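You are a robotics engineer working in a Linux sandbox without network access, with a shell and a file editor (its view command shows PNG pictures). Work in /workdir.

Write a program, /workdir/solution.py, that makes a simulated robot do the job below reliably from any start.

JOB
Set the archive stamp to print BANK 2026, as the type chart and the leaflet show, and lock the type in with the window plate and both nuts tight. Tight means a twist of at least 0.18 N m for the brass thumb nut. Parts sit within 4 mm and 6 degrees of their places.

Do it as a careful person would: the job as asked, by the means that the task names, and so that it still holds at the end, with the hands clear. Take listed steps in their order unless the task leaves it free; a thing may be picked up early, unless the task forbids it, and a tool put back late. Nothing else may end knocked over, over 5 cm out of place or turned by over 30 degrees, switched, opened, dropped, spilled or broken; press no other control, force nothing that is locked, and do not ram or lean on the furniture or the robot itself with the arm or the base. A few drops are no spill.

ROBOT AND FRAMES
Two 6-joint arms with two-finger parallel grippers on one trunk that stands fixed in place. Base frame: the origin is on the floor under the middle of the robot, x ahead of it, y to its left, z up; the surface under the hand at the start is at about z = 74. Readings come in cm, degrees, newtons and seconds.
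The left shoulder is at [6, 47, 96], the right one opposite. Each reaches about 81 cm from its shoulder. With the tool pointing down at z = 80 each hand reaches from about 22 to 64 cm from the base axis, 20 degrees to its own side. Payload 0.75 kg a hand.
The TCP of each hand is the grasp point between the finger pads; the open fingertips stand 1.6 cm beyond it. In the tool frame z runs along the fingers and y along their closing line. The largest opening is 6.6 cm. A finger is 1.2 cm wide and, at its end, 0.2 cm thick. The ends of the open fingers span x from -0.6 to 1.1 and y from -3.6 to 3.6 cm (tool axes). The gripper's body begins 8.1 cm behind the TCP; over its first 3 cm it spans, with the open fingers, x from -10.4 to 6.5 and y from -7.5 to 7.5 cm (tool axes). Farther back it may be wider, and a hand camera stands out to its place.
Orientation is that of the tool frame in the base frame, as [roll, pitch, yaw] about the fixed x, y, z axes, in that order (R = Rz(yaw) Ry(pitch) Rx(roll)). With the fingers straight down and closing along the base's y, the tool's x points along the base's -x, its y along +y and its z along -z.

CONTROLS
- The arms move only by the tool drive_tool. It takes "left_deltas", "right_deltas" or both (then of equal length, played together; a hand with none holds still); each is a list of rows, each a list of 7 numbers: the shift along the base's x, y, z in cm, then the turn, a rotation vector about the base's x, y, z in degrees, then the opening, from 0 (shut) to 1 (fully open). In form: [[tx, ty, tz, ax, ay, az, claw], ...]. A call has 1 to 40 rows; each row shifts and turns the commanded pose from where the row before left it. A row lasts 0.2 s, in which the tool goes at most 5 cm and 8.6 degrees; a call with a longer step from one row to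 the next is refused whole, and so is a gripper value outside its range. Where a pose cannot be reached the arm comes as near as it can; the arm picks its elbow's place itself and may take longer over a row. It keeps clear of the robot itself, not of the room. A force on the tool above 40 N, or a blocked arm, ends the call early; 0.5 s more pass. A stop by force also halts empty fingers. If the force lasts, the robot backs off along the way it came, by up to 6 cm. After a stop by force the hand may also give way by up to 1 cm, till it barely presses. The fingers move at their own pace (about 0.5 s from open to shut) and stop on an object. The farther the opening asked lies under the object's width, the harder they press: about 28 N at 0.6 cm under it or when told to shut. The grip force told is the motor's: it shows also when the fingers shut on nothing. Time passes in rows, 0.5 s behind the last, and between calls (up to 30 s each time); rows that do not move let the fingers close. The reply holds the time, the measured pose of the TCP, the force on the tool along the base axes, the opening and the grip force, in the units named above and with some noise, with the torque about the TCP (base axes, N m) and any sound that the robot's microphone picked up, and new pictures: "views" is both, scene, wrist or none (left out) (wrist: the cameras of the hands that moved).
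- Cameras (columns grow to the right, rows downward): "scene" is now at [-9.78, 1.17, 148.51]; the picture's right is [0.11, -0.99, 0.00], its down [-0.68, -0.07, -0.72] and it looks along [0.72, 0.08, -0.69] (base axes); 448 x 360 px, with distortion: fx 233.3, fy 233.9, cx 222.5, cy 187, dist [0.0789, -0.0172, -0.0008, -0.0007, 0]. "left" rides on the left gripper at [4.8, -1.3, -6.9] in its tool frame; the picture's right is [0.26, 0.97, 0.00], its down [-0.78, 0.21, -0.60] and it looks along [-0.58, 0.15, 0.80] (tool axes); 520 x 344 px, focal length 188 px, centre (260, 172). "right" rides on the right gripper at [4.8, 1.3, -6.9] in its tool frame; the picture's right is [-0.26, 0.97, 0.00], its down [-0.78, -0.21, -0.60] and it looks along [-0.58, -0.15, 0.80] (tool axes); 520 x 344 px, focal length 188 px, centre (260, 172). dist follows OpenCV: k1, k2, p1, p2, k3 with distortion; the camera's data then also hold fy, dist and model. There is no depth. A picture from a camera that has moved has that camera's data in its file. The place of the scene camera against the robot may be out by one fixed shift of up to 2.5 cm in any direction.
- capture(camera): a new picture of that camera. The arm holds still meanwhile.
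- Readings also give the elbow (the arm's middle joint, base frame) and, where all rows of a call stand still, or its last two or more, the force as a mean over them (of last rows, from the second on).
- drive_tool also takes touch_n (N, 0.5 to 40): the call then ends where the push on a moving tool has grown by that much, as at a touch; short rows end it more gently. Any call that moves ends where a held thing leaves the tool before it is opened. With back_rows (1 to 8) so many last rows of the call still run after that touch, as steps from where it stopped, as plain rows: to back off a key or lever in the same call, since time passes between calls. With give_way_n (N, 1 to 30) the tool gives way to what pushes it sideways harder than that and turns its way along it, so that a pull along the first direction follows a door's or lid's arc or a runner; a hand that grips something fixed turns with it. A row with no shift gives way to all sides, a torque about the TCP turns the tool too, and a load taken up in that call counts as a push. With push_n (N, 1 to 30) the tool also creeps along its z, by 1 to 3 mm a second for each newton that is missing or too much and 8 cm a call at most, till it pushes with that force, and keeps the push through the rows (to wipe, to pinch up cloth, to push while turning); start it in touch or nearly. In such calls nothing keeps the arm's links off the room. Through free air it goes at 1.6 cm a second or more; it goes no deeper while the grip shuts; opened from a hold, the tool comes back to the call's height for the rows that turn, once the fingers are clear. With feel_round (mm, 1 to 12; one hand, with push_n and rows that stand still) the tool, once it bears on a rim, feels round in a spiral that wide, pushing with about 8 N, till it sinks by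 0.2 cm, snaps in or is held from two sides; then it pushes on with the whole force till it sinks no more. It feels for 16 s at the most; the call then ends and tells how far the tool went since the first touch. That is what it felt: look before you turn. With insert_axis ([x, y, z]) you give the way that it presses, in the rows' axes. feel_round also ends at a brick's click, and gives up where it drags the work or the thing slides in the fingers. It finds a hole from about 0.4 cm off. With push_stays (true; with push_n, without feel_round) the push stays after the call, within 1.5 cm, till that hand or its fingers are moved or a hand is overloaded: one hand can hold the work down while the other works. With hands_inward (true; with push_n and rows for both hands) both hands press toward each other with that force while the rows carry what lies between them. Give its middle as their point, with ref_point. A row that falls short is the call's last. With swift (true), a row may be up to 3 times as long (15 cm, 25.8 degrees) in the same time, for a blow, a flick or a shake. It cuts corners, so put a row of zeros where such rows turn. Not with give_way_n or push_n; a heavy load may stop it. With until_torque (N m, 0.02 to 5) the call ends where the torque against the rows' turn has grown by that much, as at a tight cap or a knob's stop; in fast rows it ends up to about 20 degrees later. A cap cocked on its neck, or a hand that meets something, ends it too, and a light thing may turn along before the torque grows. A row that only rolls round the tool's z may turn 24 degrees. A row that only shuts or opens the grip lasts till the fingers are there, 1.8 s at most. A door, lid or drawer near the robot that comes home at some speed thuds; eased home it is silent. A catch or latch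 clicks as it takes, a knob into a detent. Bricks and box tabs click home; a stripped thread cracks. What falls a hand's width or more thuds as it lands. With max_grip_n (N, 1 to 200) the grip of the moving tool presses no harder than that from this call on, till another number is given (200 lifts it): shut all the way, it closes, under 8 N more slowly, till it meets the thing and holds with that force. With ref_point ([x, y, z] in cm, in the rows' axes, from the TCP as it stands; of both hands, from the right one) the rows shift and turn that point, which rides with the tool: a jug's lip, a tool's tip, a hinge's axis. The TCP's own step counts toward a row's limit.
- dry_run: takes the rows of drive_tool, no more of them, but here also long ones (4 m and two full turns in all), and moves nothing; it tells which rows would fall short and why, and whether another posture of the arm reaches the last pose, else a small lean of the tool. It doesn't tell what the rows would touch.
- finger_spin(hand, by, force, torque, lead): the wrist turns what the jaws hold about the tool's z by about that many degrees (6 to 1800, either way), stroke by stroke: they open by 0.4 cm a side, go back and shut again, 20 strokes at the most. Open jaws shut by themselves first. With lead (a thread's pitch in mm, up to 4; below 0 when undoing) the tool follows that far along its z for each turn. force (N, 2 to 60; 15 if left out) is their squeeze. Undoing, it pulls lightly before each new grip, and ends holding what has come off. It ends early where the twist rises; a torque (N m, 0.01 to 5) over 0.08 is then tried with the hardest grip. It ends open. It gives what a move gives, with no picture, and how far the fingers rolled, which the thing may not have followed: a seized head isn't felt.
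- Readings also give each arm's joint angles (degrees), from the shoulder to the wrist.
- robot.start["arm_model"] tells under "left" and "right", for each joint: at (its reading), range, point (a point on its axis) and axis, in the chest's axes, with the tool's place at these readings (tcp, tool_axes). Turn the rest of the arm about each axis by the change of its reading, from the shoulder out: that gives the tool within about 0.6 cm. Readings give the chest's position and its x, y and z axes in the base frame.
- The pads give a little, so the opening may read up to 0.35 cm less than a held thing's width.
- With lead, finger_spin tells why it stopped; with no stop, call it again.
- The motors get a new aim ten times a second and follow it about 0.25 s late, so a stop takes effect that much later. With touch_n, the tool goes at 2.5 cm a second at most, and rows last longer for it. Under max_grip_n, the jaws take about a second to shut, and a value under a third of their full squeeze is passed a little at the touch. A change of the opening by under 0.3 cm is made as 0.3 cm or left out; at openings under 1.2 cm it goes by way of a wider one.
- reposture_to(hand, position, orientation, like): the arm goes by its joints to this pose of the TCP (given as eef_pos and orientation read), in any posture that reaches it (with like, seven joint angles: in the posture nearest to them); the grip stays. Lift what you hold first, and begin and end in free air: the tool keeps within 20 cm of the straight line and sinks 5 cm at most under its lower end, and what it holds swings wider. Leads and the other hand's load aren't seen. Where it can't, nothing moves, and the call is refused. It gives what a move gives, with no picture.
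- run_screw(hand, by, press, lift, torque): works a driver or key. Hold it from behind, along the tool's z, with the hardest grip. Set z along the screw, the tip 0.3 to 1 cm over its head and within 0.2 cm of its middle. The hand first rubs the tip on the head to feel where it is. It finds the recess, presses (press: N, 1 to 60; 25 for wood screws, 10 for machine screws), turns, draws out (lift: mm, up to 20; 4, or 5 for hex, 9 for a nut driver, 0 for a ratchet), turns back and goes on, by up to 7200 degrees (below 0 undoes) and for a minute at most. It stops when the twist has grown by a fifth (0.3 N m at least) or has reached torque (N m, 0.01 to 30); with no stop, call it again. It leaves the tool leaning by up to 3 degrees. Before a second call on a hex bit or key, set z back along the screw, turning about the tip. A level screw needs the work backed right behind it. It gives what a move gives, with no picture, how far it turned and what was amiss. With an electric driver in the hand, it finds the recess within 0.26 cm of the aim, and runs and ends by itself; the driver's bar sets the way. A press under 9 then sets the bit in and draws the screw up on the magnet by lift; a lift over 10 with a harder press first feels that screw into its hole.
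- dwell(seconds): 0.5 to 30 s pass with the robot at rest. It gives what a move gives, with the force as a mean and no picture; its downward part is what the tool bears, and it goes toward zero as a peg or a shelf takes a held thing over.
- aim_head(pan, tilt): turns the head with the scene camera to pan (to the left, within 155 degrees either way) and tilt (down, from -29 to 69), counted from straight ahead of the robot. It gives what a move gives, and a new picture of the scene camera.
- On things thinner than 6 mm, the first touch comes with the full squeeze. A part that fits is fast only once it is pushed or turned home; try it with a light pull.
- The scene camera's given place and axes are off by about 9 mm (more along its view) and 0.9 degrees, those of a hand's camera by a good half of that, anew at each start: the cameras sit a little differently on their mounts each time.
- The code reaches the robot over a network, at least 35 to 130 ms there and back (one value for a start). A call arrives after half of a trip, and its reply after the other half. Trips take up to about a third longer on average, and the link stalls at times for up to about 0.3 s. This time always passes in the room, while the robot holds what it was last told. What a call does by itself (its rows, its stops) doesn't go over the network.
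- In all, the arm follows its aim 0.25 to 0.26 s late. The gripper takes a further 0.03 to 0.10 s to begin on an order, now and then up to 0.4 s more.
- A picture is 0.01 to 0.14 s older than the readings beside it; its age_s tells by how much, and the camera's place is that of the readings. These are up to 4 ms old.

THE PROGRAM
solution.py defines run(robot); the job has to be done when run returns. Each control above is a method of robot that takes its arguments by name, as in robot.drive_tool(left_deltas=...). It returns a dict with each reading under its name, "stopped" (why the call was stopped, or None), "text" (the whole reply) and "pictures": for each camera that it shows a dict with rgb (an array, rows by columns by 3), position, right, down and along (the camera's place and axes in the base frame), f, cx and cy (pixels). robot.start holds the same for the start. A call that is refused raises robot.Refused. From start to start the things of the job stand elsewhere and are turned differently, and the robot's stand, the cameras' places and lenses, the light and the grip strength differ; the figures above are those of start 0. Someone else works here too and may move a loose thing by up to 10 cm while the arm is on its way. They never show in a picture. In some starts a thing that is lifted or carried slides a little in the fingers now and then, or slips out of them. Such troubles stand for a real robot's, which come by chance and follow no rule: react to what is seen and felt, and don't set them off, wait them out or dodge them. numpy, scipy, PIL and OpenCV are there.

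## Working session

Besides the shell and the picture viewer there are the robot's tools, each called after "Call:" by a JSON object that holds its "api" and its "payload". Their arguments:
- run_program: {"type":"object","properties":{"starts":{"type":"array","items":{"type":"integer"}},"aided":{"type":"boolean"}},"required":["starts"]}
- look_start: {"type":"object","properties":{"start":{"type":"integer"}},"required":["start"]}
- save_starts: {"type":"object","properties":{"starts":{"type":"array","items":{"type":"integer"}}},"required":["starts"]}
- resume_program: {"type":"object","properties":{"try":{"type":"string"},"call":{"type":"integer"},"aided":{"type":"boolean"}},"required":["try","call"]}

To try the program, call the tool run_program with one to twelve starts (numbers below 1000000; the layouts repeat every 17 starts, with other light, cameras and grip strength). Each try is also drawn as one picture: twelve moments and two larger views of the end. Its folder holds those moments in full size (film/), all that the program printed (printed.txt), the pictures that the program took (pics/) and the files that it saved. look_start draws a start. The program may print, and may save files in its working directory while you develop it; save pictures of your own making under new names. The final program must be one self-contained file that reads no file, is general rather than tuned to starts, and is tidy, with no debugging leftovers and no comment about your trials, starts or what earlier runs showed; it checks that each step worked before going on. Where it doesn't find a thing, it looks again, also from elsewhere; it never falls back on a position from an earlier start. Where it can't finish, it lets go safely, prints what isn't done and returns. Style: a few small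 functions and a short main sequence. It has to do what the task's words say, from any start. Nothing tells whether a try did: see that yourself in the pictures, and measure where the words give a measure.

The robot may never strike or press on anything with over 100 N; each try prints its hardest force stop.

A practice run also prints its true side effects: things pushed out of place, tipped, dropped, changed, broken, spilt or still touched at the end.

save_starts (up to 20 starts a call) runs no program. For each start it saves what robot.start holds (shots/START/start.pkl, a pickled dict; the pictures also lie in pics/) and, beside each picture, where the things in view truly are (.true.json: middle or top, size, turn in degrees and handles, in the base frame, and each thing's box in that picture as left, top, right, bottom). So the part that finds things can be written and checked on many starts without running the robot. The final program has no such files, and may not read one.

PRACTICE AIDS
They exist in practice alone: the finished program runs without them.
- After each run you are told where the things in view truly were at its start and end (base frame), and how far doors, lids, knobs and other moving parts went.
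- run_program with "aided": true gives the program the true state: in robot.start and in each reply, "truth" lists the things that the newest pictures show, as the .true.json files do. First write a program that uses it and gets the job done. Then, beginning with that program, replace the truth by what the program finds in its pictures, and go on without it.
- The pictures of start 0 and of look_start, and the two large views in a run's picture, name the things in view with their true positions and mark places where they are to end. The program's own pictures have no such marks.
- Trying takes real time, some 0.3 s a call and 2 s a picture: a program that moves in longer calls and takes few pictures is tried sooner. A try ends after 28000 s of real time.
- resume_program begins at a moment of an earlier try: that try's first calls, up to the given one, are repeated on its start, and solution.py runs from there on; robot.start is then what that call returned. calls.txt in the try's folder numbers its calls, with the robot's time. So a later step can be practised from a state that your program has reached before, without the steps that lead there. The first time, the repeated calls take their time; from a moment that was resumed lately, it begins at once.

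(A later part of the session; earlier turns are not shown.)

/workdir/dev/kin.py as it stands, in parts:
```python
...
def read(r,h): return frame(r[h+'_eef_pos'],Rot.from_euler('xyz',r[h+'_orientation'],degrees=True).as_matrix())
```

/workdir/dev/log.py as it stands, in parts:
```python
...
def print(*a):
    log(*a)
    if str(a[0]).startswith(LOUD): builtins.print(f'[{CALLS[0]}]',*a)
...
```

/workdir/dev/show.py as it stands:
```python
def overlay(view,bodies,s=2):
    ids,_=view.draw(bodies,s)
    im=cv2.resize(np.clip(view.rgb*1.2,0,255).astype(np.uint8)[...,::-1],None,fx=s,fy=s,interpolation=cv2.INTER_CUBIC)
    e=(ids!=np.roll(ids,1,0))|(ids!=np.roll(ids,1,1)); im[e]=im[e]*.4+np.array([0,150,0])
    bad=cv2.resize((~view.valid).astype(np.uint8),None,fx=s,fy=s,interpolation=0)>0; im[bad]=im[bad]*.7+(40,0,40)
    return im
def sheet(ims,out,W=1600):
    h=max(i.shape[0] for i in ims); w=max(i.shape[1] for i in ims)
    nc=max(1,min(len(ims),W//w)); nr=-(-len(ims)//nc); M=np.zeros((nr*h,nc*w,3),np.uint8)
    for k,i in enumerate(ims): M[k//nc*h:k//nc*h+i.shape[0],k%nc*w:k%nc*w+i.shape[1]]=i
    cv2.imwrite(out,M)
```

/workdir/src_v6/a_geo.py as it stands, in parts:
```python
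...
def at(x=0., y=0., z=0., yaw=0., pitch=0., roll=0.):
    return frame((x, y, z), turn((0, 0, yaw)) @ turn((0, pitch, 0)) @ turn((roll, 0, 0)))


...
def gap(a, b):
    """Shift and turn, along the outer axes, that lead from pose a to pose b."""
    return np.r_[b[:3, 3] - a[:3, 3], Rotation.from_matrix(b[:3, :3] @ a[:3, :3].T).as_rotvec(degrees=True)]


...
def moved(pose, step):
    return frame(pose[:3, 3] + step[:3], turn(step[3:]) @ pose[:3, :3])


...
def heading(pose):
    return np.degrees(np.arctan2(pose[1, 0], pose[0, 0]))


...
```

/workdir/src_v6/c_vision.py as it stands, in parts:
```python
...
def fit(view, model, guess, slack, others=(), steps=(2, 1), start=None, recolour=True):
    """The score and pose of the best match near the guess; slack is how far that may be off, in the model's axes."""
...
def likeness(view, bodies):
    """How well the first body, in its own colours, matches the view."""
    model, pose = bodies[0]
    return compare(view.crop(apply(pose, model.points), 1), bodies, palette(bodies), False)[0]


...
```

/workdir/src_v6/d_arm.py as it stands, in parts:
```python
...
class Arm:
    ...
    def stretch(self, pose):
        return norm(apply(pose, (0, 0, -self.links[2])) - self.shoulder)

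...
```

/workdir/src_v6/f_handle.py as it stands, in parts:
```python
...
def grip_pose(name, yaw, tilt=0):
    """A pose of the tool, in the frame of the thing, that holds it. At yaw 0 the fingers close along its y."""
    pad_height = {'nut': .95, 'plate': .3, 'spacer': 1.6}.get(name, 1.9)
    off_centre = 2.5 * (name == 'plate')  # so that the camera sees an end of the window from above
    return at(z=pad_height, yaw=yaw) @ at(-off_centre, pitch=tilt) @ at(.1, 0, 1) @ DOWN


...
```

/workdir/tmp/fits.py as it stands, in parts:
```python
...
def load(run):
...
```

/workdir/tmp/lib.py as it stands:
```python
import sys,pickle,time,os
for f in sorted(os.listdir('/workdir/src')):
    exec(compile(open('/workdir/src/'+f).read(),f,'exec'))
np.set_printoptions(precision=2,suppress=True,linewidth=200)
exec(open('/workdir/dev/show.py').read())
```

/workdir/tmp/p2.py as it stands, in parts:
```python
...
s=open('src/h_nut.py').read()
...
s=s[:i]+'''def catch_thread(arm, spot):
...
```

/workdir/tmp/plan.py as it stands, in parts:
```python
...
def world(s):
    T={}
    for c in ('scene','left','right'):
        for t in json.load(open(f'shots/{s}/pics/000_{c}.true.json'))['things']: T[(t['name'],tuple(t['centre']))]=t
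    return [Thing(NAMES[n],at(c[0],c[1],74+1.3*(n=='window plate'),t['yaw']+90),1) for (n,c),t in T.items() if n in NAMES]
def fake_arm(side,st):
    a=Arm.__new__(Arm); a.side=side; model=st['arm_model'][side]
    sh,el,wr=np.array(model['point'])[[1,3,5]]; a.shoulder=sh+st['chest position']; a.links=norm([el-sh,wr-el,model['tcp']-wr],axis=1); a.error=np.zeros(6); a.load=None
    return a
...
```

```bash
cd /workdir && cat src/h_nut.py src/i_main.py; cat tmp/pf.py; cat dev/log.py dev/r1.py dev/r2.py res.sh
```

```text
# ---------------------------------------------------------------- the nuts

PITCH, NUT_SEAT = .1, TABLE_Z + PLATE_SEAT + PLATE_THICKNESS
TIGHT = .18 + .05  # N m: the twist asked for, and the wrist's own friction


def leaning(arm, stud, stretch=57.4):
    """The most nearly upright pose of the tool on a stud for which the arm need not stretch farther than that."""
    bearing = np.degrees(np.arctan2(*(stud[:3, 3] - arm.shoulder)[1::-1]))
    poses = [at(*stud[:3, 3], bearing, -tilt) @ DOWN for tilt in np.arange(0, 12, .5)]
    return next((pose for pose in poses if arm.reaches(pose @ at(z=-2.5), stretch)), poses[-1])


def nut_on(bench, arm, stud):
    """Look at a stud with the empty hand. Returns the nut on it, if there is one."""
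    bench.use(arm).travel(leaning(arm, raised(stud, 5)))
    view = bench.sight_block(arm, anew=True)
    red, _, blue = np.median(view.sample(apply(stud, ring(.8, .4))[None])[0][0], 0)
    if red > 1.6 * blue:
        _, pose = fit(view, MODELS['nut'], raised(stud, -.6), (.1, .1, .4, .3, .3, .1), [bench.block.body])
        print('  NUT', red / blue, pose[2, 3] - NUT_SEAT)
        return Thing('nut', at(*stud[:2, 3], pose[2, 3]))


def catch_thread(arm, stud):
    """Rub the nut lightly round the end of the stud, turn it, and pull. Returns whether the thread holds it."""
    arm.glide(at(*-arm.offset(stud)) @ arm.pose, pace=.3)
    arm.press(.4)
    arm.sway(np.r_[WIGGLE * 1.6, WIGGLE * -1.2])
    before, landed = arm.twist, arm.offset(stud)
    arm.press(.3)
    arm.roll(before + 110, 12, until_torque=.15)
    arm.relax()
    low = arm.pose[2, 3]
    arm.press(-2.3)
    caught = arm.pose[2, 3] - low < .7 and arm.holds
    print('  thread', landed, 'rise %.2f' % (arm.pose[2, 3] - low), inv(arm.hold)[:3, 3], arm.hold[:3, 3])
    if caught:
        arm.press(2.3)
    else:
        arm.roll(before - 60, 12)
        arm.move(raised(arm.pose, 2), within=1)
    return caught


def start_nut(bench, arm, stud):
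    """Fetch a nut and get it into the thread. After a miss it may sit askew in the fingers, so take it afresh."""
    error, tool = arm.error, leaning(arm, stud, 58.7)
    for _ in range(4):
        fetch(bench, 'nut', arm, sorted(range(-180, 180, 15), key=abs), -lean(tool))
        arm.error = error
        arm.aim(arm.command)
        hover(bench, arm, frame(stud[:3, 3], (tool @ arm.hold)[:3, :3]), .6)
        if catch_thread(arm, stud):
            arm.roll(165, 12, until_torque=.15)
            let_go(arm)
            return leave_nut(arm)
        put_aside(bench, arm)
    raise Trouble('the nut does not go onto the stud')


def leave_nut(arm):
    arm.grip(3.8)
    arm.move(raised(arm.pose, 4), within=1)


def regrip_nut(bench, arm, nut, angle):
    """Open the fingers, turn them back to that angle and shut them round the nut, just clear of the plate."""
    arm.grip(3.8)
    arm.roll(angle)
    view = arm.look()
    score, seen = fit(view, nut.model, nut.pose, (.3, .3, .02, .3, .3, .1), [bench.block.body])
    if score < .35:
        raise Trouble('the nut is not on its stud')
    arm.align(view, frame(seen[:3, 3]), frame(nut.pose[:3, 3]))
    for _ in range(7):
        miss = (*nut.pose[:2, 3], NUT_SEAT + .3 + lean(arm.pose) / 50) - apply(arm.pose, (.08, 0, 1.6))
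        if not .16 < abs(miss).max() < 1:
            break
        arm.nudge(np.clip(miss * .8, -.4, .4))
    if abs(miss).max() > .35:
        raise Trouble('the fingers do not get round the nut')
    arm.grip(0)
    print('  nut %.2f' % score, gap(nut.pose, seen)[:3], miss, arm.width)
    if not is_gripped(arm):
        raise Trouble('the fingers missed the nut')


def is_gripped(arm):
    return 2.34 < arm.width < 2.7


def wring_nut(bench, arm, nut):
    """Turn the nut on in small steps, till it is amply tight or the fingers slip. Returns the greatest torque met."""
    regrip_nut(bench, arm, nut, -25)
    torques = []
    for angle in range(-20, 16, 5):
        arm.roll(angle, 3)
        torques.append(-arm.reading[:3, 2] @ arm.reply[arm.side + '_torque'])
        if torques[-1] > TIGHT + .06 or not is_gripped(arm):
            break
    print('  wring', np.array(torques), arm.reply[arm.side + '_grasp_force'])
    return max(torques)


def tighten_nut(bench, arm, nut):
    """Run the nut down in long strokes till it bears on the plate, then wring it till it is tight twice in a row."""
    torque, bears = 0, nut.pose[2, 3] < NUT_SEAT + .2
    for _ in range(18):
        if bears:
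            before, torque = torque, wring_nut(bench, arm, nut)
            if min(before, torque) > TIGHT:
                return
            bears = torque > .16
        else:
            regrip_nut(bench, arm, nut, -165)  # a whole number of the nut's twelve flats back
            height = max(nut.pose[2, 3] - NUT_SEAT, 0)
            bears = arm.roll(165, 23 if height > .3 else 10, until_torque=.13)
            nut.pose = raised(nut.pose, -min((arm.twist + 165) / 360 * PITCH, height))
            print('  stroke', bears, '%.0f %.2f' % (arm.twist, height))
    raise Trouble('the nut does not get tight')


def set_nut(bench, arm, side):
    """Screw a nut onto the stud on that side, unless one is there, and make it tight."""
    stud = bench.block.pose @ at(0, side * STUD_Y, STUD_TOP)
    nut = None if arm.load else nut_on(bench, arm, stud)
    if not nut:
        start_nut(bench, arm, stud)
        nut = nut_on(bench, arm, stud)
    if not nut:
        raise Trouble('the nut has not stayed on its stud')
    arm.opening = 3.8
    arm.move(frame((*stud[:2, 3], NUT_SEAT + .6), leaning(arm, stud)[:3, :3]) @ at(z=-1.6), within=.2)
    arm.relax()
    tighten_nut(bench, arm, nut)
    leave_nut(arm)
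    nut = nut_on(bench, arm, stud)
    if not nut or nut.pose[2, 3] > NUT_SEAT + .4:
        raise Trouble('the nut does not sit on the plate')


# ---------------------------------------------------------------- the job

def recover(bench, afresh):
    """Raise the hands. Keep what they hold, or put it down to take it afresh; look for what they have lost."""
    for arm in bench.arms:
        if not arm.holds:
            arm.load = None
            arm.grip(min(arm.width + 1.4, 6.6))
        if arm.pose[2, 3] < TRAVEL_Z - 2:
            if arm.load and arm.load.name == 'nut':
                arm.roll(-100, 12)  # out of the thread, if it is in
            arm.move(raised(arm.pose, 4), within=1)
    if not bench.released and not any(arm.load for arm in bench.arms):
        bench.survey()
    for arm in bench.arms:
        if afresh and arm.load and arm.load.name != 'plate':
            put_aside(bench, arm)


def attempt(bench, step, *details):
    """Do a step, with several goes if need be. Returns whether it is done."""
    for count in range(8):
        try:
            if count:
                recover(bench, afresh=count % 3 == 2)
            step(bench, *details)
            return True
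        except Trouble as trouble:
            print(f'Trouble: {trouble}.')
    return False


def clear_hands(bench):
    """Put down what the hands still hold, and draw them back."""
    for arm in bench.arms:
        for action in (lambda: arm.load and put_aside(bench, arm), lambda: arm.grip(6.6), arm.park):
            try:
                action()
            except Trouble as trouble:
                print(f'Trouble: {trouble}.')


def run(robot):
    bench = Bench(robot)
    steps = [('finding the parts', Bench.survey), *((f'setting {name}', set_type, name) for name in ROW),
             ('the plate', set_plate), ('the left nut', set_nut, bench.left, 1), ('the right nut', set_nut, bench.right, -1),
             ('checking the left nut again', set_nut, bench.left, 1),  # tightening one nut can ease the other
             ('checking the right nut again', set_nut, bench.right, -1)]
    while steps and attempt(bench, *steps[0][1:]):
        del steps[0]
    clear_hands(bench)
    print('Not done: ' + ', '.join(step[0] for step in steps) + '.' if steps else 'The stamp is set and locked.')
def warmth(rgb):
    return (rgb[..., 0] - rgb[..., 2]) / (rgb[..., 0] + rgb[..., 2] + 20)


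def find_plate(view, middle, reach, yaws):
    """The plate's share of grey and its pose: it is the frame that is neither blue like the table nor brown like its rest."""
    top, found = view.overhead((*middle[:2], TABLE_Z + REST_HEIGHT + PLATE_THICKNESS), 15 + reach, 4), []
    grey = np.float32(np.interp(warmth(top.rgb), (-.1, -.02, .1, .25), (-1, 1, 1, -1)) * top.valid)
    for yaw in yaws:
        x, y, _ = abs(apply(at(yaw=-yaw), np.dstack([*np.mgrid[15:-15.1:-.25, -15:15.1:.25][::-1], np.zeros((121, 121))]))).T
        shape = np.float32(2 * ((x < 2.3) & (y < 12.8) & ((x > 1.14) | (y > 7.54))) - ((x < 3.2) & (y < 14))).T
        scores = cv2.matchTemplate(grey, shape, cv2.TM_CCORR) / abs(shape).sum()
        _, score, _, place = cv2.minMaxLoc(scores)
        x, y = (np.array(place) - len(scores) // 2) / 4
        found.append((score, at(middle[0] + x, middle[1] - y, TABLE_Z + REST_HEIGHT, yaw)))
    return best(found)


# ======== DEV ========
import pickle, time, os, builtins, traceback
np.set_printoptions(precision=2,suppress=True,linewidth=250,formatter={'float':'{:.2f}'.format})
exec(open('/workdir/dev/show.py').read()) if False else None
LOG=open('dev.txt','w'); FITS=[]; NPIC=[0]; CALLS=[0]; TRUTH={}; QUIET=[0]
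def log(*a): builtins.print(f'[{CALLS[0]}]',*a,file=LOG,flush=True)
LOUD=('Trouble','Not done','The stamp','cpu')
def print(*a):
    log(*a)
    if str(a[0]).startswith(LOUD): builtins.print(f'[{CALLS[0]}]',*a)
class Spy:
    def __init__(s,r): s._r=r; s.start=r.start; s.Refused=r.Refused
    def __getattr__(s,n):
        f=getattr(s._r,n)
        def g(**k):
            r=f(**k); CALLS[0]+=1
            for sd in ('left','right'):
                if sd+'_ft_force' in r and norm(r[sd+'_ft_force'])>24: log('   FORCE',sd,np.array(r[sd+'_ft_force']),n)
            if r.get('truth'): TRUTH['now']=r['truth']
            if n=='capture': TRUTH['cap']=r.get('truth')
            if r.get('stopped') or 'sound' in r['text']: log(n,'STOPPED',r.get('stopped'),r['text'].split('head pan')[-1][18:300].replace('\n',' | '))
            return r
        return g
def wrap(cls,name,after):
    f=getattr(cls,name)
    def g(s,*a,**k):
        r=f(s,*a,**k); after(s,r,*a,**k); return r
    setattr(cls,name,g)
wrap(Arm,'glide',lambda s,r,*g,**k: log(' ',s.side[0],'to',g[-1][:3,3],'off',-gap(s.pose,g[-1]),'w',s.width,'sag',s.sag,'fr',s.friction))
wrap(Arm,'align',lambda s,r,*a: log('   error',s.side[0],s.error))
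wrap(Arm,'grip',lambda s,r,o: log('   grip',o,s.width))
wrap(Arm,'roll',lambda s,r,to,*a,**k: log('   roll',to,k,'->',r,'%.1f'%s.twist,'Tz',s.reply[s.side+'_torque'][2],'w',s.width,s.pose[:3,3]))
def _looked(s,v):
    t=TRUTH.get('cap')
    if t: log('   truth nuts',[(x['centre'],x['yaw'],x['tilt']) for x in t if x['name'].startswith('brass') and x['centre'][2]>76])
    NPIC[0]+=1; v.n=CALLS[0]
wrap(Arm,'look',_looked)
MOUNTS=[]
wrap(Bench,'mount',lambda s,r,n,p: MOUNTS.append((n,p)))
def mname(o): return ([n for n,m in MODELS.items() if m is o]+['block'])[0]
_fit=fit
def fit(view,model,guess,slack,others=(),*a,**k):
    score,pose=_fit(view,model,guess,slack,others,*a,**k)
    name=[mname(model)]
    if name and hasattr(view,'n') and not QUIET[0]:
        log('   fit',name[0],'%.2f'%score,gap(at(),inv(guess)@pose))
        FITS.append(dict(n=view.n,name=name[0],rgb=np.uint8(np.clip(view.rgb,0,255)),valid=np.packbits(view.valid),pose=view.pose,lens=view.lens,guess=guess,slack=slack,out=pose,score=score,args=(a,k),
                         others=[(mname(o),p) for o,p in others],mounts=list(MOUNTS)))
    return score,pose
_recognise=recognise
def recognise(*a,**k):
    QUIET[0]+=1; t=_recognise(*a,**k); QUIET[0]-=1
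    log('   recognise',t.name,'%.2f'%t.score,t.pose[:3,3],'%.0f'%heading(t.pose)); return t
_find_plate=find_plate
def find_plate(v,g):
    QUIET[0]+=1; p=_find_plate(v,g); QUIET[0]-=1
    log('   find_plate',gap(at(),inv(g)@p)); return p
_find_things=find_things
def find_things(views):
    pickle.dump([(np.uint8(np.clip(v.rgb,0,255)),v.valid,v.pose,v.lens) for v in views],open(f'survey{CALLS[0]}.pkl','wb'))
    return _find_things(views)
def checkpoint(bench,tag):
    arms={a.side:{k:v for k,v in vars(a).items() if k not in ('robot','load','reply')} for a in (bench.left,bench.right)}
    pack=lambda L:[(t.name,t.pose,t.score) for t in L]
    pickle.dump(dict(arms=arms,load={a.side:pack([a.load] if a.load else []) for a in (bench.left,bench.right)},block=pack([bench.block]),mounted=MOUNTS,loose=pack(bench.loose),calls=CALLS[0],surveys=bench.surveys),open(f'state_{tag}.pkl','wb'))
    log('CHECKPOINT',tag)
def restore(robot,blob):
    d=pickle.loads(blob); b=Bench.__new__(Bench); un=lambda L:[Thing(*t) for t in L]
    for side,v in d['arms'].items():
        a=Arm.__new__(Arm); vars(a).update(v); a.robot=robot; a.load=(un(d['load'][side])+[None])[0]; setattr(b,side,a)
    b.arms=b.left,b.right; b.block=un(d['block'])[0]; b.mounted=[]; [b.mount(*m) for m in d['mounted']]; b.loose=un(d['loose']); b.surveys=d['surveys']; b.released=None; CALLS[0]=d['calls']
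    return b
def finish():
    pickle.dump(FITS,open('fits.pkl','wb')); print('cpu %.0f s, pictures'%time.process_time(),NPIC[0])
def _state(s): return ('pose',s.pose[:3,3],'cmd-read',s.joints(s.command)-s.joints(s.reading),'sag',s.sag[1:3],'F',np.array(s.reply[s.side+'_ft_force']))
def _wrapd(name):
    f=getattr(Arm,name)
    def g(s,*a,**k):
        p=s.pose; q=s.joints(s.reading); r=f(s,*a,**k)
        if name!='sway' or len(a[0])==2: log('   >',name,np.array(a[0]).ravel()[:3] if a else '','moved',gap(p,s.pose)[:3],'dq',(s.joints(s.reading)-q)[:5],*_state(s))
        return r
    setattr(Arm,name,g)
if 'VERBOSE' in globals():
    for _n in ('nudge','grip','roll','relax'): _wrapd(_n)
_attempt=attempt
NAMES=['0',*'123456789','p','n','m','N','M']; DONE=[0]
def attempt(bench,step,*a):
    r=_attempt(bench,step,*a)
    if r:
        if step is Bench.survey: log(' '.join('%s:%.2f'%(t.name,t.score) for t in bench.loose))
        checkpoint(bench,NAMES[DONE[0]]); DONE[0]+=1
    return r
_run=run
def run(robot):
    try: _run(Spy(robot))
    except Exception: builtins.print(traceback.format_exc())
    finish()
NAMES=['0',*'123456789','p','n','m','N','M']
def run(robot):
    robot=Spy(robot)
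    try:
        bench=restore(robot,BLOB)
        for a in bench.arms: a.note(robot.start)
        steps=[*((set_type,name) for name in ROW),(set_plate,)]+[(set_nut,bench.left,1),(set_nut,bench.right,-1),(set_nut,bench.left,1),(set_nut,bench.right,-1)]
        for k in range(NAMES.index(TAG),len(steps)):
            if not attempt(bench,*steps[k]): builtins.print('GAVE UP'); break
            checkpoint(bench,NAMES[k+1])
        clear_hands(bench)
    except Exception: builtins.print(traceback.format_exc())
    finish()
#!/bin/bash
# res.sh RUN TAG main.py : build a solution that resumes from a checkpoint
cd /workdir
python - "$1" "$2" <<'PY'
import sys,base64,pickle
b=open(f'runs/{sys.argv[1]}/state_{sys.argv[2]}.pkl','rb').read()
open('dev/blob.py','w').write(f"import base64\nBLOB=base64.b64decode({base64.b64encode(b)!r})\nTAG={sys.argv[2]!r}\n")
print('resume at call',pickle.loads(b)['calls'])
PY
cat src/*.py ${V:+dev/verbose.py} dev/log.py dev/blob.py $3 > solution.py; python -m py_compile solution.py
```

```bash
cd /workdir && cat tmp/fits.py tmp/fo.py tmp/sub.py tmp/lg.sh tmp/plan.py; ls runs | tail -30; ls tmp | head -150
```

```text
exec(open('/workdir/tmp/lib.py').read())
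BM={}
def load(run):
    F=pickle.load(open(f'runs/{run}/fits.pkl','rb'))
    for f in F:
        f['view']=View(np.float32(f['rgb']),np.unpackbits(f['valid'])[:344*520].reshape(344,520)>0,f['pose'],f['lens'])
        key=tuple((n,p.tobytes()) for n,p in f.get('mounts',[]))
        if key not in BM: BM[key]=Model(block_faces()+sum([placed(MODELS[n].faces,p) for n,p in f.get('mounts',[])],[]))
        get=lambda n: BM[key] if n=='block' else MODELS[n]
        f['model']=get(f['name']); f['oth']=[(get(n),p) for n,p in f['others']]
    return F
if __name__=='__main__' and len(sys.argv)>2:
    F=load(sys.argv[1]); ims=[]
    for n in sys.argv[2:]:
        f=[f for f in F if f['n']==int(n)][-1]
        ims.append(overlay(f['view'],[(f['model'],f['out'])]+f['oth'],2)[:480,120:920])
    sheet(ims,'tmp/a.png')
exec(open('tmp/fits.py').read().split('if __name__')[0])
# RUN:n,n -> overlay of the last non-block fit, half size
ims=[]
for a in sys.argv[1:]:
    run,ns=a.split(':'); F=load(run)
    for n in ns.split(','):
        fs=[f for f in F if f['n']==int(n)]; b=[f for f in fs if f['name']!='block'][-1]; v=b['view']
        o=overlay(v,[(b['model'],b['out'])]+b['oth'],2)[:600,250:783].copy(); cv2.putText(o,f'{run[4:]}:{n} {b["score"]:.2f}',(4,16),0,.55,(0,255,255),1)
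        ims.append(o)
sheet(ims,'tmp/a.png')
def sub(path, old, new, count=1):
    s=open(path).read(); assert old in s, (path, old); open(path,'w').write(s.replace(old,new,count))
#!/bin/bash
# lg.sh RUN from to : compact log
awk -F'[][]' -v a=$2 -v b=$3 '$2>=a && $2<=b' /workdir/runs/$1/dev.txt | grep -v "fit block\|FORCE\|recognise spacer 0.[0-3]" | sed 's/ sag.*//; s/; the commanded pose.*//; s/  */ /g' | cut -c1-${4:-140}
exec(open('/workdir/tmp/lib.py').read())
import json
NAMES={'letter b type':'B','letter a type':'A','letter n type':'N','letter k type':'K','letter x type':'X','type spacer':'spacer','figure two type':'2','figure nought type':'0','figure six type':'6','figure five type':'5','brass thumb nut':'nut','window plate':'plate','stamp block':'block'}
def world(s):
    T={}
    for c in ('scene','left','right'):
        for t in json.load(open(f'shots/{s}/pics/000_{c}.true.json'))['things']: T[(t['name'],tuple(t['centre']))]=t
    return [Thing(NAMES[n],at(c[0],c[1],74+1.3*(n=='window plate'),t['yaw']+90),1) for (n,c),t in T.items() if n in NAMES]
def fake_arm(side,st):
    a=Arm.__new__(Arm); a.side=side; model=st['arm_model'][side]
    sh,el,wr=np.array(model['point'])[[1,3,5]]; a.shoulder=sh+st['chest position']; a.links=norm([el-sh,wr-el,model['tcp']-wr],axis=1); a.error=np.zeros(6); a.load=None
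    return a
def take(bench,arm,thing,grip):
    tool=thing.pose@grip; g=grip
    skew=(np.degrees(np.arctan2(g[1,1],g[0,1]))+45)%90-45
    arm.hold=inv(g)@at(yaw=skew); arm.load=thing; bench.loose.remove(thing); N[0]+=1
    if arm.stretch(tool)>57 or lean(tool)>15: OUT.append('%s %s tilt %.0f skew %.0f st %.1f'%(thing.name,arm.side[0],lean(tool),skew*(thing.name!='nut'),arm.stretch(tool)))
def put_down(bench,arm,pose):
    arm.load.pose=pose; bench.loose.append(arm.load); arm.load=None
N=[0]
if __name__=='__main__':
  for s in range(17):
    st=pickle.load(open(f'shots/{s}/start.pkl','rb')); b=Bench.__new__(Bench); b.left,b.right=fake_arm('left',st),fake_arm('right',st)
    b.arms=b.left,b.right; W=world(s); b.block=[t for t in W if t.name=='block'][0]; b.loose=[t for t in W if t.name!='block']; OUT=[]; t0=time.time(); N[0]=0
    start=-HALF_LENGTH
    for n,arm,y in [(n,b.left,[-90]) for n in (*ROW,'plate')]+[('nut',b.left,sorted(range(-180,180,15),key=abs)),('nut',b.right,sorted(range(-180,180,15),key=abs))]:
        tilt=0
        if n in WIDTH:
            p=b.block.pose@at(0,start+WIDTH[n]/2,FLOOR); start+=WIDTH[n]
            tilt=max([t for t in range(0,-12,-2) if arm.reaches(p@grip_pose(n,-90,t),56.5)],default=-12)
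        if n=='nut': tilt=-lean(leaning(arm,b.block.pose@at(0,STUD_Y*(1 if arm is b.left else -1),STUD_TOP),58.7))
        try: fetch(b,n,arm,y,tilt)
        except Trouble as e: OUT.append('!!'+str(e))
        arm.load=None
    print(s,'%.0fs'%(time.time()-t0),N[0],' | '.join(OUT))
054_start11
055_start4
056_start4
057_start100
057_start101
057_start102
057_start103
057_start104
057_start105
058_start105
059_start105
060_start105
061_start105
062_start106
062_start107
062_start108
062_start109
062_start110
062_start111
062_start112
062_start113
063_start114
063_start115
063_start116
063_start117
063_start118
063_start119
063_start120
063_start121
063_start122
a.png
b.png
blk.pkl
blk2.pkl
bs.pkl
bs.py
c.png
common.py
crop.py
e1.py
e1_0.pkl
e1_0.txt
e1_1.pkl
e1_1.txt
eye13.pkl
fb.py
fits.py
fk.py
fo.py
fr.py
fz.py
g
gly.pkl
gs.py
lg.sh
lib.py
ls.pkl
n1.py
n2.py
nl.sh
p1.py
p2.py
p3.py
pf.py
ph.py
pl.py
plan.py
prof.py
reach.py
s0_left.png
s0_right.png
s0_scene.png
sub.py
sv.py
t.py
t10.py
t11.py
t12.py
t2.py
t3.py
t4.py
t5.py
t6.py
t7.py
t8.py
t9.py
typ.pkl
up.py
v1.py
v2.py
v3.py
views.pkl
x.py
y.py
z.py
```

```bash
cd /workdir && cat tmp/lib.py | head -50; tmp/lg.sh 063_start121 300 420 | grep -n "fit plate\|Trouble\|CHECK\|find_plate" | head -40
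```

```text
import sys,pickle,time,os
for f in sorted(os.listdir('/workdir/src')):
    exec(compile(open('/workdir/src/'+f).read(),f,'exec'))
np.set_printoptions(precision=2,suppress=True,linewidth=200)
exec(open('/workdir/dev/show.py').read())
2:[300] fit plate 0.82 [-0.04 -0.39 -0.07 0.64 -0.10 -0.84]
6:[303] fit plate 0.82 [-0.00 -0.40 0.03 -0.31 -0.22 -0.03]
75:[349] Trouble: the plate does not go down over the studs.
80:[353] fit plate 0.82 [0.01 -0.33 0.54 -0.95 -0.16 0.24]
84:[356] fit plate 0.81 [0.00 -0.21 0.02 -0.22 -0.11 -0.01]
153:[402] Trouble: the plate does not go down over the studs.
158:[406] fit plate 0.67 [-0.02 0.04 0.26 0.42 -0.50 0.27]
163:[410] fit plate 0.70 [0.01 -0.10 0.04 -0.18 -0.07 0.04]
```

```bash
cd /workdir && for r in runs/06[23]_*; do echo $r $(grep -c . $r/dev.txt) ; grep "fit plate" $r/dev.txt | head -4 | cut -c1-90; done
```

```text
runs/062_start106 1277
[373]    fit plate 0.83 [-0.04 -0.02 0.04 -1.01 0.10 -0.12]
[375]    fit plate 0.81 [0.01 -0.00 -0.08 -0.06 0.04 0.04]
[380]    fit plate 0.83 [0.01 -0.07 -0.61 6.39 -0.03 0.11]
[382]    fit plate 0.85 [0.00 -0.19 -0.05 0.39 -0.11 0.02]
runs/062_start107 1097
[306]    fit plate 0.83 [0.02 -0.03 0.22 -0.45 0.02 0.11]
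[308]    fit plate 0.84 [0.01 0.01 -0.16 -0.38 0.42 0.04]
[313]    fit plate 0.83 [0.00 0.00 -0.20 1.89 0.50 0.21]
[315]    fit plate 0.85 [-0.01 -0.02 -0.01 0.03 -0.03 -0.03]
runs/062_start108 1298
[430]    fit plate 0.87 [0.00 -0.02 -0.08 -1.04 -0.49 0.09]
[432]    fit plate 0.86 [0.01 0.01 -0.06 -0.20 0.17 0.06]
[437]    fit plate 0.76 [0.02 -0.13 -0.27 2.90 0.05 0.07]
[440]    fit plate 0.82 [-0.00 -0.16 -0.03 0.31 -0.19 -0.00]
runs/062_start109 1341
[410]    fit plate 0.73 [0.14 0.01 0.12 0.57 -2.12 0.17]
[412]    fit plate 0.78 [0.05 0.00 -0.22 -0.83 1.50 0.12]
[418]    fit plate 0.77 [-0.02 -0.17 0.02 0.06 0.04 -0.07]
[421]    fit plate 0.76 [0.00 0.01 0.01 0.06 -0.05 0.02]
runs/062_start110 1171
[346]    fit plate 0.85 [-0.03 0.01 0.02 -0.64 -0.63 0.01]
[348]    fit plate 0.83 [0.01 0.02 -0.05 -0.04 -0.56 0.02]
[353]    fit plate 0.87 [0.03 -0.34 -0.10 0.18 -0.17 0.43]
[355]    fit plate 0.85 [0.01 -0.16 -0.04 0.33 -0.26 0.03]
runs/062_start111 1135
[289]    fit plate 0.86 [0.01 -0.03 0.16 -1.24 -0.22 0.04]
[291]    fit plate 0.87 [0.01 -0.00 -0.14 -0.08 0.42 -0.00]
[296]    fit plate 0.83 [0.00 0.06 -0.04 -0.46 -0.10 -0.12]
[300]    fit plate 0.86 [0.00 0.04 -0.00 -0.01 -0.03 -0.00]
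runs/062_start112 1101
[312]    fit plate 0.83 [0.02 -0.11 0.13 -0.37 -0.45 0.09]
[314]    fit plate 0.85 [0.03 -0.00 -0.16 -0.36 0.23 0.12]
[319]    fit plate 0.82 [0.00 -0.05 0.05 -0.59 -0.14 -0.43]
[322]    fit plate 0.83 [0.00 -0.02 -0.01 0.02 -0.06 0.03]
runs/062_start113 1058
[292]    fit plate 0.81 [0.06 -0.01 -0.13 0.12 -0.58 0.18]
[294]    fit plate 0.79 [0.03 -0.01 -0.04 -0.22 0.17 0.10]
[299]    fit plate 0.76 [-0.02 0.09 -0.01 -0.10 -0.26 -0.29]
[301]    fit plate 0.81 [0.00 0.07 0.02 -0.06 -0.07 -0.03]
runs/063_start114 1311
[394]    fit plate 0.88 [-0.02 -0.01 0.05 -0.91 0.91 -0.01]
[396]    fit plate 0.87 [-0.00 0.00 -0.09 -0.02 -0.27 -0.03]
[401]    fit plate 0.79 [-0.00 -0.34 -0.06 -0.06 0.03 -0.30]
[404]    fit plate 0.84 [0.00 -0.16 -0.03 0.26 -0.19 0.02]
runs/063_start115 1246
[337]    fit plate 0.80 [0.05 -0.01 -0.05 0.46 0.84 0.14]
[339]    fit plate 0.80 [0.01 -0.03 -0.03 -0.31 -0.53 0.03]
[344]    fit plate 0.84 [0.00 0.02 -0.03 -0.09 -0.08 -0.42]
[346]    fit plate 0.84 [0.00 -0.00 0.00 -0.02 0.08 0.01]
runs/063_start116 1361
[308]    fit plate 0.80 [-0.06 0.04 -0.39 -1.37 -1.46 -0.08]
[310]    fit plate 0.76 [0.06 -0.04 0.26 1.37 -5.70 0.08]
[404]    fit plate 0.49 [0.06 0.07 1.27 4.54 0.73 -0.18]
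[406]    fit plate 0.33 [-0.02 -0.02 0.79 1.55 6.12 -0.03]
runs/063_start117 1217
runs/063_start118 1492
[337]    fit plate 0.85 [0.03 0.02 -0.14 0.49 -0.95 0.20]
[339]    fit plate 0.84 [0.01 -0.02 -0.06 -0.24 -0.31 0.04]
[344]    fit plate 0.84 [0.02 -0.09 -0.04 -0.17 -0.06 0.29]
[346]    fit plate 0.83 [0.00 -0.06 -0.01 0.07 -0.07 0.00]
runs/063_start119 1250
[353]    fit plate 0.82 [0.05 0.00 0.00 0.05 0.61 0.04]
[355]    fit plate 0.84 [0.01 -0.01 -0.05 -0.27 -0.62 0.05]
[360]    fit plate 0.79 [-0.01 0.12 -0.03 -0.14 -0.00 -0.39]
[362]    fit plate 0.82 [0.00 0.01 0.00 -0.00 -0.09 0.00]
runs/063_start120 1234
[335]    fit plate 0.81 [0.07 0.00 -0.13 -0.62 -0.53 0.07]
[337]    fit plate 0.81 [0.03 -0.01 -0.02 -0.11 -0.68 0.07]
[342]    fit plate 0.75 [0.02 -0.21 0.00 -0.09 0.20 0.63]
[344]    fit plate 0.80 [0.00 0.05 0.02 -0.05 0.07 0.01]
runs/063_start121 1353
[292]    fit plate 0.82 [0.03 0.00 -0.19 1.56 -0.19 -0.10]
[294]    fit plate 0.83 [0.03 -0.04 0.02 -0.22 0.36 0.08]
[300]    fit plate 0.82 [-0.04 -0.39 -0.07 0.64 -0.10 -0.84]
[303]    fit plate 0.82 [-0.00 -0.40 0.03 -0.31 -0.22 -0.03]
runs/063_start122 1246
[333]    fit plate 0.85 [0.04 0.00 -0.18 0.76 -0.20 0.08]
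[335]    fit plate 0.85 [0.02 -0.02 0.01 -0.53 0.45 0.01]
[340]    fit plate 0.83 [-0.01 -0.04 -0.02 -0.40 -0.19 0.04]
[342]    fit plate 0.85 [0.00 -0.00 0.00 -0.05 -0.01 0.01]
```

```bash
cd /workdir && cat > tmp/ms.py <<'EOF'
exec(open('tmp/fits.py').read().split('if __name__')[0])
import glob
for run in sys.argv[1:]:
    F=load(run)
    for i,f in enumerate(F):
        if f['name'] in ('block','spacer') or f['args'][0]!=((4,2,1),): continue
        blk=[g for g in F if g['n']==f['n'] and g['name']=='block']
        first=not blk or blk[0]['slack'][0]==.6
        if not first: continue
        v,m,g,sl,o=f['view'],f['model'],f['guess'],f['slack'],f['oth']
        steps=[2*s for s in np.diag(sl) if s.max()>.25 and (s[:3].any() or s.max()>1)]
        t0=time.time()
        R=[(f['score'],f['out'])]+[fit(v,m,g,sl,o,(2,1),start=g@moved(np.eye(4),k*s)) for s in steps for k in (-1,1)]
        L=[likeness(v,[(m,p),*o]) for _,p in R]; b=int(np.argmax(L))
        d=gap(at(),inv(f['out'])@R[b][1])
        if norm(d[:3])>.12 or norm(d[3:])>2.5 or norm(gap(g,f['out'])[:3])>.4:
            print(run[4:],f['n'],f['name'],len(R),'old %.2f/%.2f'%(R[0][0],L[0]),gap(at(),inv(g)@f['out']),'new %.2f/%.2f'%(R[b][0],L[b]),gap(at(),inv(g)@R[b][1]),'%.1fs'%(time.time()-t0),flush=True)
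EOF
export OMP_NUM_THREADS=1; (python tmp/ms.py $(ls runs | grep 062_) > tmp/ms1.txt 2>&1 &) ; python tmp/ms.py $(ls runs | grep 063_) > tmp/ms2.txt 2>&1; sleep 5; cat tmp/ms1.txt tmp/ms2.txt
```

```text
start106 299 2 7 old 0.81/0.74 [-0.02 -0.08 -0.46  3.41  0.13  0.11] new 0.81/0.74 [-0.02 -0.08 -0.46  3.41  0.13  0.11] 0.5s
start106 380 plate 7 old 0.83/0.74 [ 0.01 -0.07 -0.61  6.39 -0.03  0.11] new 0.83/0.74 [ 0.01 -0.07 -0.61  6.39 -0.03  0.11] 3.4s
start114 346 6 7 old 0.57/0.43 [ 0.01  0.48  0.87 -5.22 -0.1  -0.01] new 0.57/0.43 [ 0.01  0.48  0.87 -5.22 -0.1  -0.01] 0.8s
start114 401 plate 7 old 0.79/0.66 [-0.   -0.34 -0.06 -0.06  0.03 -0.3 ] new 0.79/0.72 [-0.   -0.14 -0.04 -0.33  0.05 -0.31] 3.8s
start114 445 nut 7 old 0.90/0.82 [ 0.46 -0.07 -0.02  0.06 -0.61  0.01] new 0.91/0.83 [ 0.46 -0.07 -0.02  0.06 -0.62  0.01] 0.3s
start115 309 6 7 old 0.87/0.83 [-0.01  0.46 -0.11 -1.72 -0.28  0.33] new 0.87/0.83 [-0.01  0.46 -0.11 -1.69 -0.27  0.34] 0.4s
start119 324 6 7 old 0.87/0.77 [-0.   -0.03 -0.46 -2.26  0.01 -0.05] new 0.87/0.77 [-0.   -0.03 -0.45 -2.21  0.   -0.05] 0.3s
start119 360 plate 7 old 0.79/0.68 [-0.01  0.12 -0.03 -0.14 -0.   -0.39] new 0.78/0.69 [-0.01 -0.09 -0.05  0.09 -0.04 -0.37] 3.0s
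start121 353 plate 7 old 0.82/0.73 [ 0.01 -0.33  0.54 -0.95 -0.16  0.24] new 0.81/0.77 [ 0.01  0.71  0.55 -1.2  -0.07  0.27] 3.2s
start121 406 plate 7 old 0.67/0.46 [-0.02  0.04  0.26  0.42 -0.5   0.27] new 0.71/0.52 [ 0.    0.03  0.41 -0.63 -0.53  0.41] 2.7s
start121 438 plate 7 old 0.70/0.52 [-0.    0.08  0.02 -0.14  0.    0.05] new 0.71/0.65 [ 0.02 -0.18  0.23 -1.76 -0.11  0.23] 3.1s
```

```bash
cd /workdir && tmp/lg.sh 062_start110 245 275; python tmp/fo.py 062_start110:253,255 063_start114:346 063_start121:300
```

```text
[245] l to [32.90 0.93 84.40] off [0.13 0.32 -0.69 0.70 0.34 0.11] w 3.77
[246] recognise 2 0.75 [32.27 -0.69 73.38] 4
[246] fit 2 0.95 [-0.00 0.07 -0.43 1.67 0.38 -0.29]
[246] error l [-0.66 -1.97 -0.58 1.57 -1.84 -0.09]
[247] l to [32.27 -0.73 80.40] off [0.04 -0.11 -0.09 -0.07 0.25 0.02] w 3.77
[248] fit 2 0.94 [-0.11 0.01 -0.06 0.37 1.15 -0.42]
[248] error l [-0.79 -1.94 -0.52 1.28 -3.01 -0.07]
[249] l to [32.16 -0.72 76.90] off [-0.06 -0.01 0.00 -0.09 -0.09 -0.15] w 3.77
[250] grip 0 2.09
[251] l to [32.09 -0.69 80.33] off [-0.00 -0.06 -0.15 0.27 0.31 0.32] w 2.09
[252] l to [44.09 12.11 84.85] off [0.06 -0.08 0.19 -0.15 -0.08 -0.10] w 2.09
[253] error l [-0.60 -2.00 -0.35 1.59 -2.65 -0.25]
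[253] fit 2 0.90 [0.02 -0.12 -0.09 0.72 -0.06 -0.03]
[254] l to [44.06 15.27 81.44] off [-0.04 0.06 -0.07 0.16 0.21 0.19] w 2.09
[255] error l [-0.84 -1.95 -0.25 1.36 -2.41 -0.86]
[255] fit 2 0.25 [-0.00 0.20 -0.14 -1.22 -0.01 -0.01]
[255] Trouble: 2 is not in the fingers as it should be.
[256] l to [43.72 15.50 85.46] off [0.02 -0.00 0.11 -0.09 -0.45 0.11] w 2.09
[257] grip 5.29 5.29
[258] l to [44.06 12.27 84.94] off [-0.12 0.00 -0.19 0.24 0.18 -0.29] w 2.09
[259] error l [-0.59 -2.00 -0.30 1.76 -2.31 -0.30]
[259] fit 2 0.88 [0.01 -0.01 -0.03 0.19 -0.04 -0.02]
[260] l to [44.04 15.29 81.46] off [0.05 0.02 0.06 0.04 0.00 0.27] w 2.09
[261] error l [-0.81 -1.87 -0.23 1.56 -2.25 -0.79]
[261] fit 2 0.75 [-0.02 0.07 0.08 0.48 -0.06 -0.01]
[262] l to [44.08 15.24 81.19] off [-0.03 -0.17 -0.04 -0.48 -0.11 0.02] w 2.09
[262] type [0.40 0.70 1.10 10.00] [0.38 0.51 1.06]
[263] l to [44.08 15.24 79.84] off [0.06 -0.20 0.66 -0.67 -0.51 0.04] w 2.09
[263] type [0.40 0.70 -0.25 10.00] [0.49 0.47 0.42]
[264] l to [42.88 15.19 80.30] off [0.63 0.05 0.35 -0.75 -1.21 0.08] w 2.09
[264] type [-0.80 0.70 0.22 10.00] [-0.11 0.71 0.58]
[265] l to [43.60 15.22 79.62] off [0.49 -0.08 0.50 -0.72 -1.04 -0.20] w 2.09
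[265] type [-0.60 0.70 -0.25 0.00] [-0.06 0.59 0.25]
[266] l to [44.25 14.05 79.77] off [0.07 0.71 0.34 0.51 0.10 0.38] w 2.07
[266] type [0.00 -0.50 -0.10 0.00] [0.07 0.23 0.24]
[267] l to [44.24 14.25 79.37] off [0.12 0.45 0.71 0.42 0.10 0.17] w 2.09
[267] above 0.21
[269] grip 3.4699999999999998 3.47
[270] l to [44.40 14.86 83.89] off [0.07 -0.02 -0.09 -0.10 0.20 -0.21] w 3.47
[271] error l [-0.67 -2.19 -0.80 3.00 -1.21 -0.19]
[271] fit 2 0.92 [-0.02 0.21 -0.15 2.45 1.23 1.23]
[271] fit 2 0.92 [-0.09 0.08 -0.35 3.76 0.96 1.17]
[271] fit 2 0.24 [0.13 0.37 -0.01 1.04 1.12 2.66]
[271] fit 2 0.53 [0.14 0.39 0.04 1.24 -1.56 -0.28]
[271] fit 2 0.56 [-0.21 0.32 -0.13 2.76 8.06 3.48]
[271] fit 2 0.32 [-0.13 0.04 -0.01 -1.14 1.25 3.28]
[271] SET 2 0.98 [-0.03 0.21 -0.15 2.39 1.33 1.23]
[271] CHECKPOINT 8
[272] l to [32.00 46.99 91.00] off [0.13 -0.01 0.47 0.40 -1.30 -0.22] w 3.47
[273] r to [53.22 -6.40 83.92] off [-0.14 -0.07 -0.73 -0.61 0.50 -0.36] w 3.77
[274] recognise 6 0.81 [54.81 -4.23 74.05] -31
[274] fit 6 0.94 [-0.00 -0.03 0.11 0.30 -0.35 0.29]
[274] error r [-0.02 0.19 -0.50 -1.28 -0.22 0.01]
[275] r to [54.06 -5.50 80.16] off [-0.12 -0.04 -0.32 0.02 0.21 0.24] w 3.77
```

View /workdir/tmp/a.png

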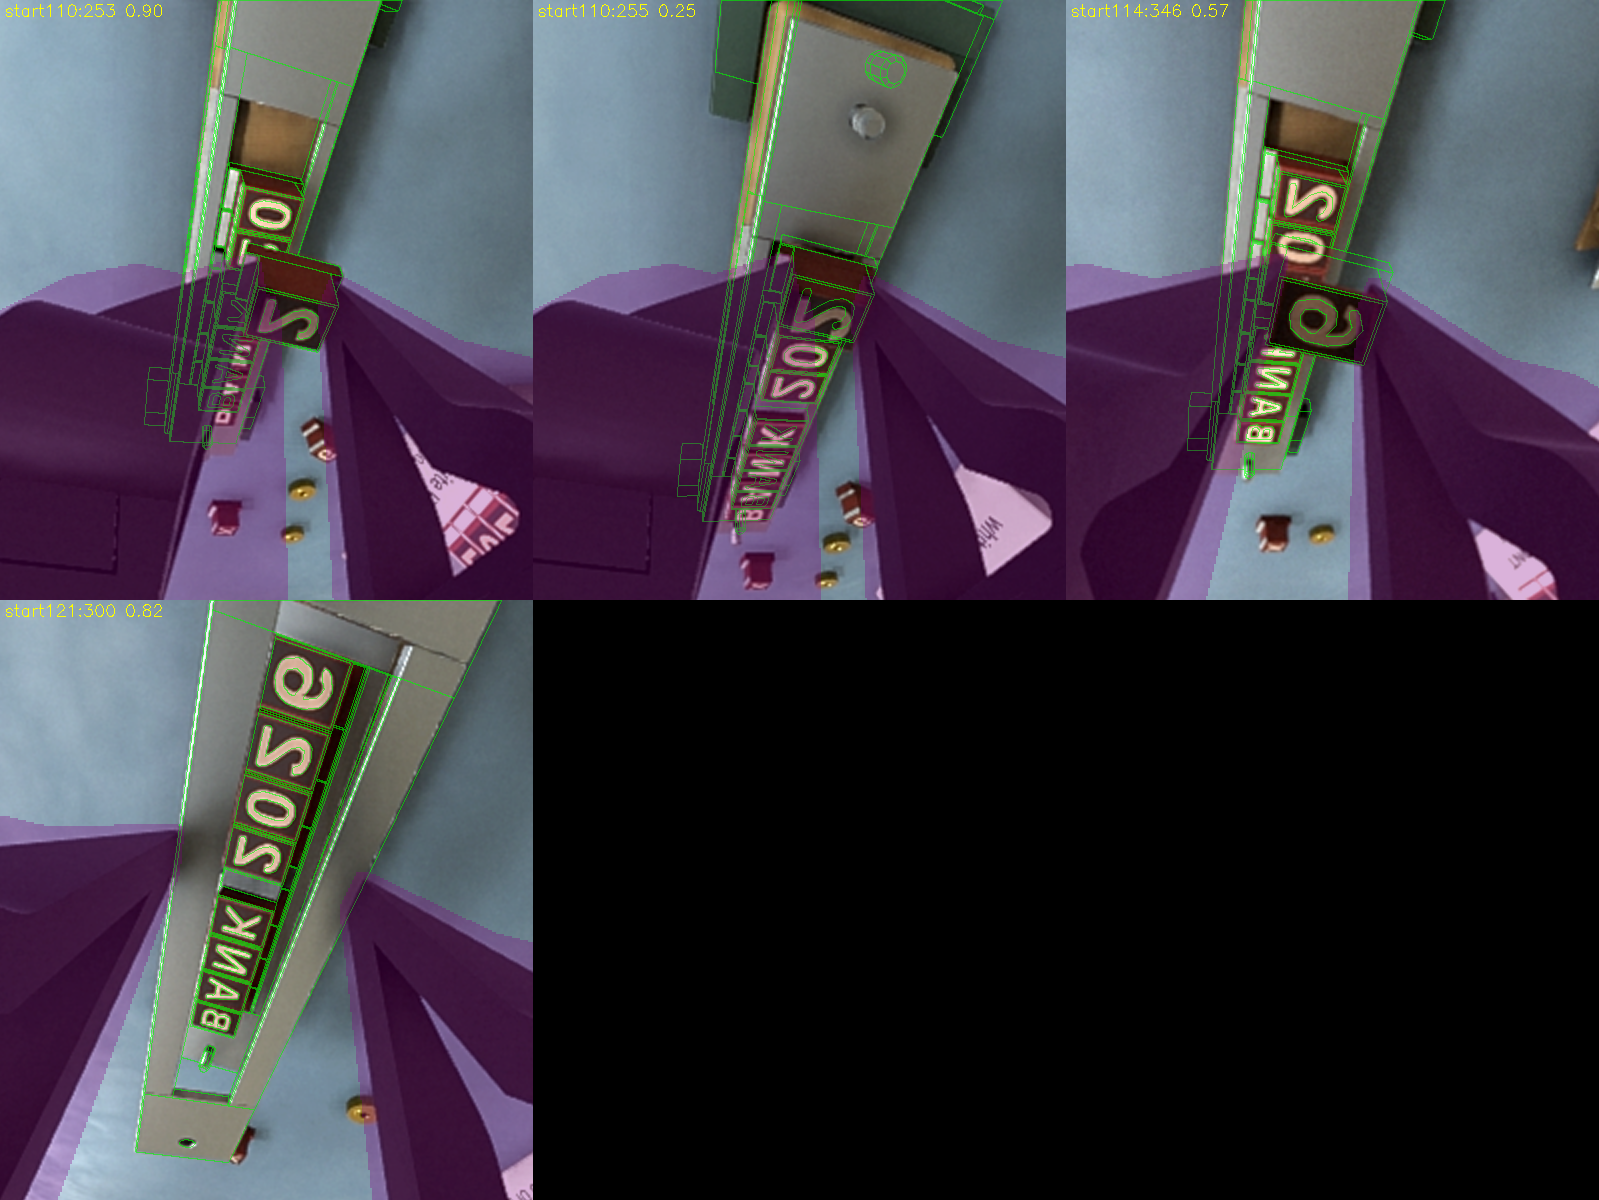

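```bash
cd /workdir && cat > tmp/x.py <<'EOF'
exec(open('tmp/plan.py').read().split("if __name__")[0])
import glob
for s in sorted(int(os.path.basename(p)) for p in glob.glob('shots/*')):
    st=pickle.load(open(f'shots/{s}/start.pkl','rb')); L,R=fake_arm('left',st),fake_arm('right',st)
    W=world(s); P=[t for t in W if t.name=='plate']
    if not P: print(s,'none'); continue
    p=P[0].pose; out=[]
    for flip in (0,180):
        out.append(np.array([L.stretch(p@at(yaw=flip)@grip_pose('plate',-90,t)) for t in (0,-8,-16,-24)]))
    print(s,s%17,p[:2,3],'%.0f'%heading(p),*out, 'R',np.array([R.stretch(p@grip_pose('plate',-90,0))]))
EOF
python tmp/x.py; grep -h "plate" runs/063_start117/*.txt | head
```

```text
0 0 [60.1 26.6] -14 [57.6  57.46 57.46 57.61] [58.16 58.68 59.34 60.1 ] R [93.58]
1 1 [56.  35.7] 1 [50.77 50.29 49.97 49.84] [51.91 52.8  53.81 54.93] R [98.69]
2 2 [57.8 29.5] 4 [53.79 52.85 52.07 51.47] [55.64 56.93 58.32 59.76] R [94.28]
3 3 [59.9 25. ] 6 [57.12 55.9  54.82 53.93] [59.39 60.91 62.5  64.12] R [91.72]
4 4 [60.1 33.8] -1 [55.21 54.76 54.47 54.35] [56.27 57.1  58.04 59.08] R [99.27]
5 5 [60.3 38.4] 0 [54.64 54.38 54.28 54.34] [55.39 56.04 56.82 57.71] R [103.22]
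6 6 [58.9 36.3] 5 [53.36 52.73 52.27 51.98] [54.72 55.73 56.85 58.05] R [100.62]
7 7 [60.7 27. ] -6 [57.7  57.17 56.8  56.59] [58.87 59.75 60.75 61.83] R [94.09]
8 8 [57.2 34.7] 8 [51.83 50.95 50.24 49.71] [53.59 54.83 56.18 57.59] R [98.27]
9 9 [60.6 26.2] 2 [57.54 56.58 55.76 55.12] [59.41 60.7  62.07 63.5 ] R [93.2]
10 10 [56.  25.1] -4 [53.82 53.02 52.39 51.94] [55.43 56.59 57.84 59.17] R [89.82]
11 11 [56.7 33.7] -6 [52.1  51.87 51.8  51.9 ] [52.83 53.47 54.25 55.15] R [97.46]
12 12 [61.  25.3] 17 [57.66 55.96 54.4  53.02] [60.65 62.58 64.54 66.5 ] R [92.27]
13 13 [57.6 39.4] -11 [52.34 52.68 53.17 53.8 ] [52.12 52.2  52.44 52.83] R [102.89]
14 14 [59.4 35.7] -7 [54.43 54.38 54.49 54.75] [54.84 55.29 55.88 56.59] R [100.63]
15 15 [61.8 27.8] -10 [58.69 58.42 58.3  58.32] [59.44 60.07 60.83 61.69] R [95.47]
16 16 [57.7 32.9] 5 [52.81 51.99 51.33 50.86] [54.47 55.66 56.95 58.3 ] R [97.07]
[46] plate:0.55 2:0.85 B:0.80 5:0.81 N:0.81 0:0.84 spacer:0.76 nut:0.90 6:0.84 A:0.83 X:0.77 nut:0.93 2:0.85 K:0.81
[351] Trouble: plate is out of reach.
[395] Trouble: plate is out of reach.
[439] Trouble: plate is out of reach.
[483] Trouble: plate is out of reach.
[527] Trouble: plate is out of reach.
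[571] Trouble: plate is out of reach.
[615] Trouble: plate is out of reach.
[659] Trouble: plate is out of reach.
[662] Not done: the plate, the left nut, the right nut, checking the left nut again, checking the right nut again.
```

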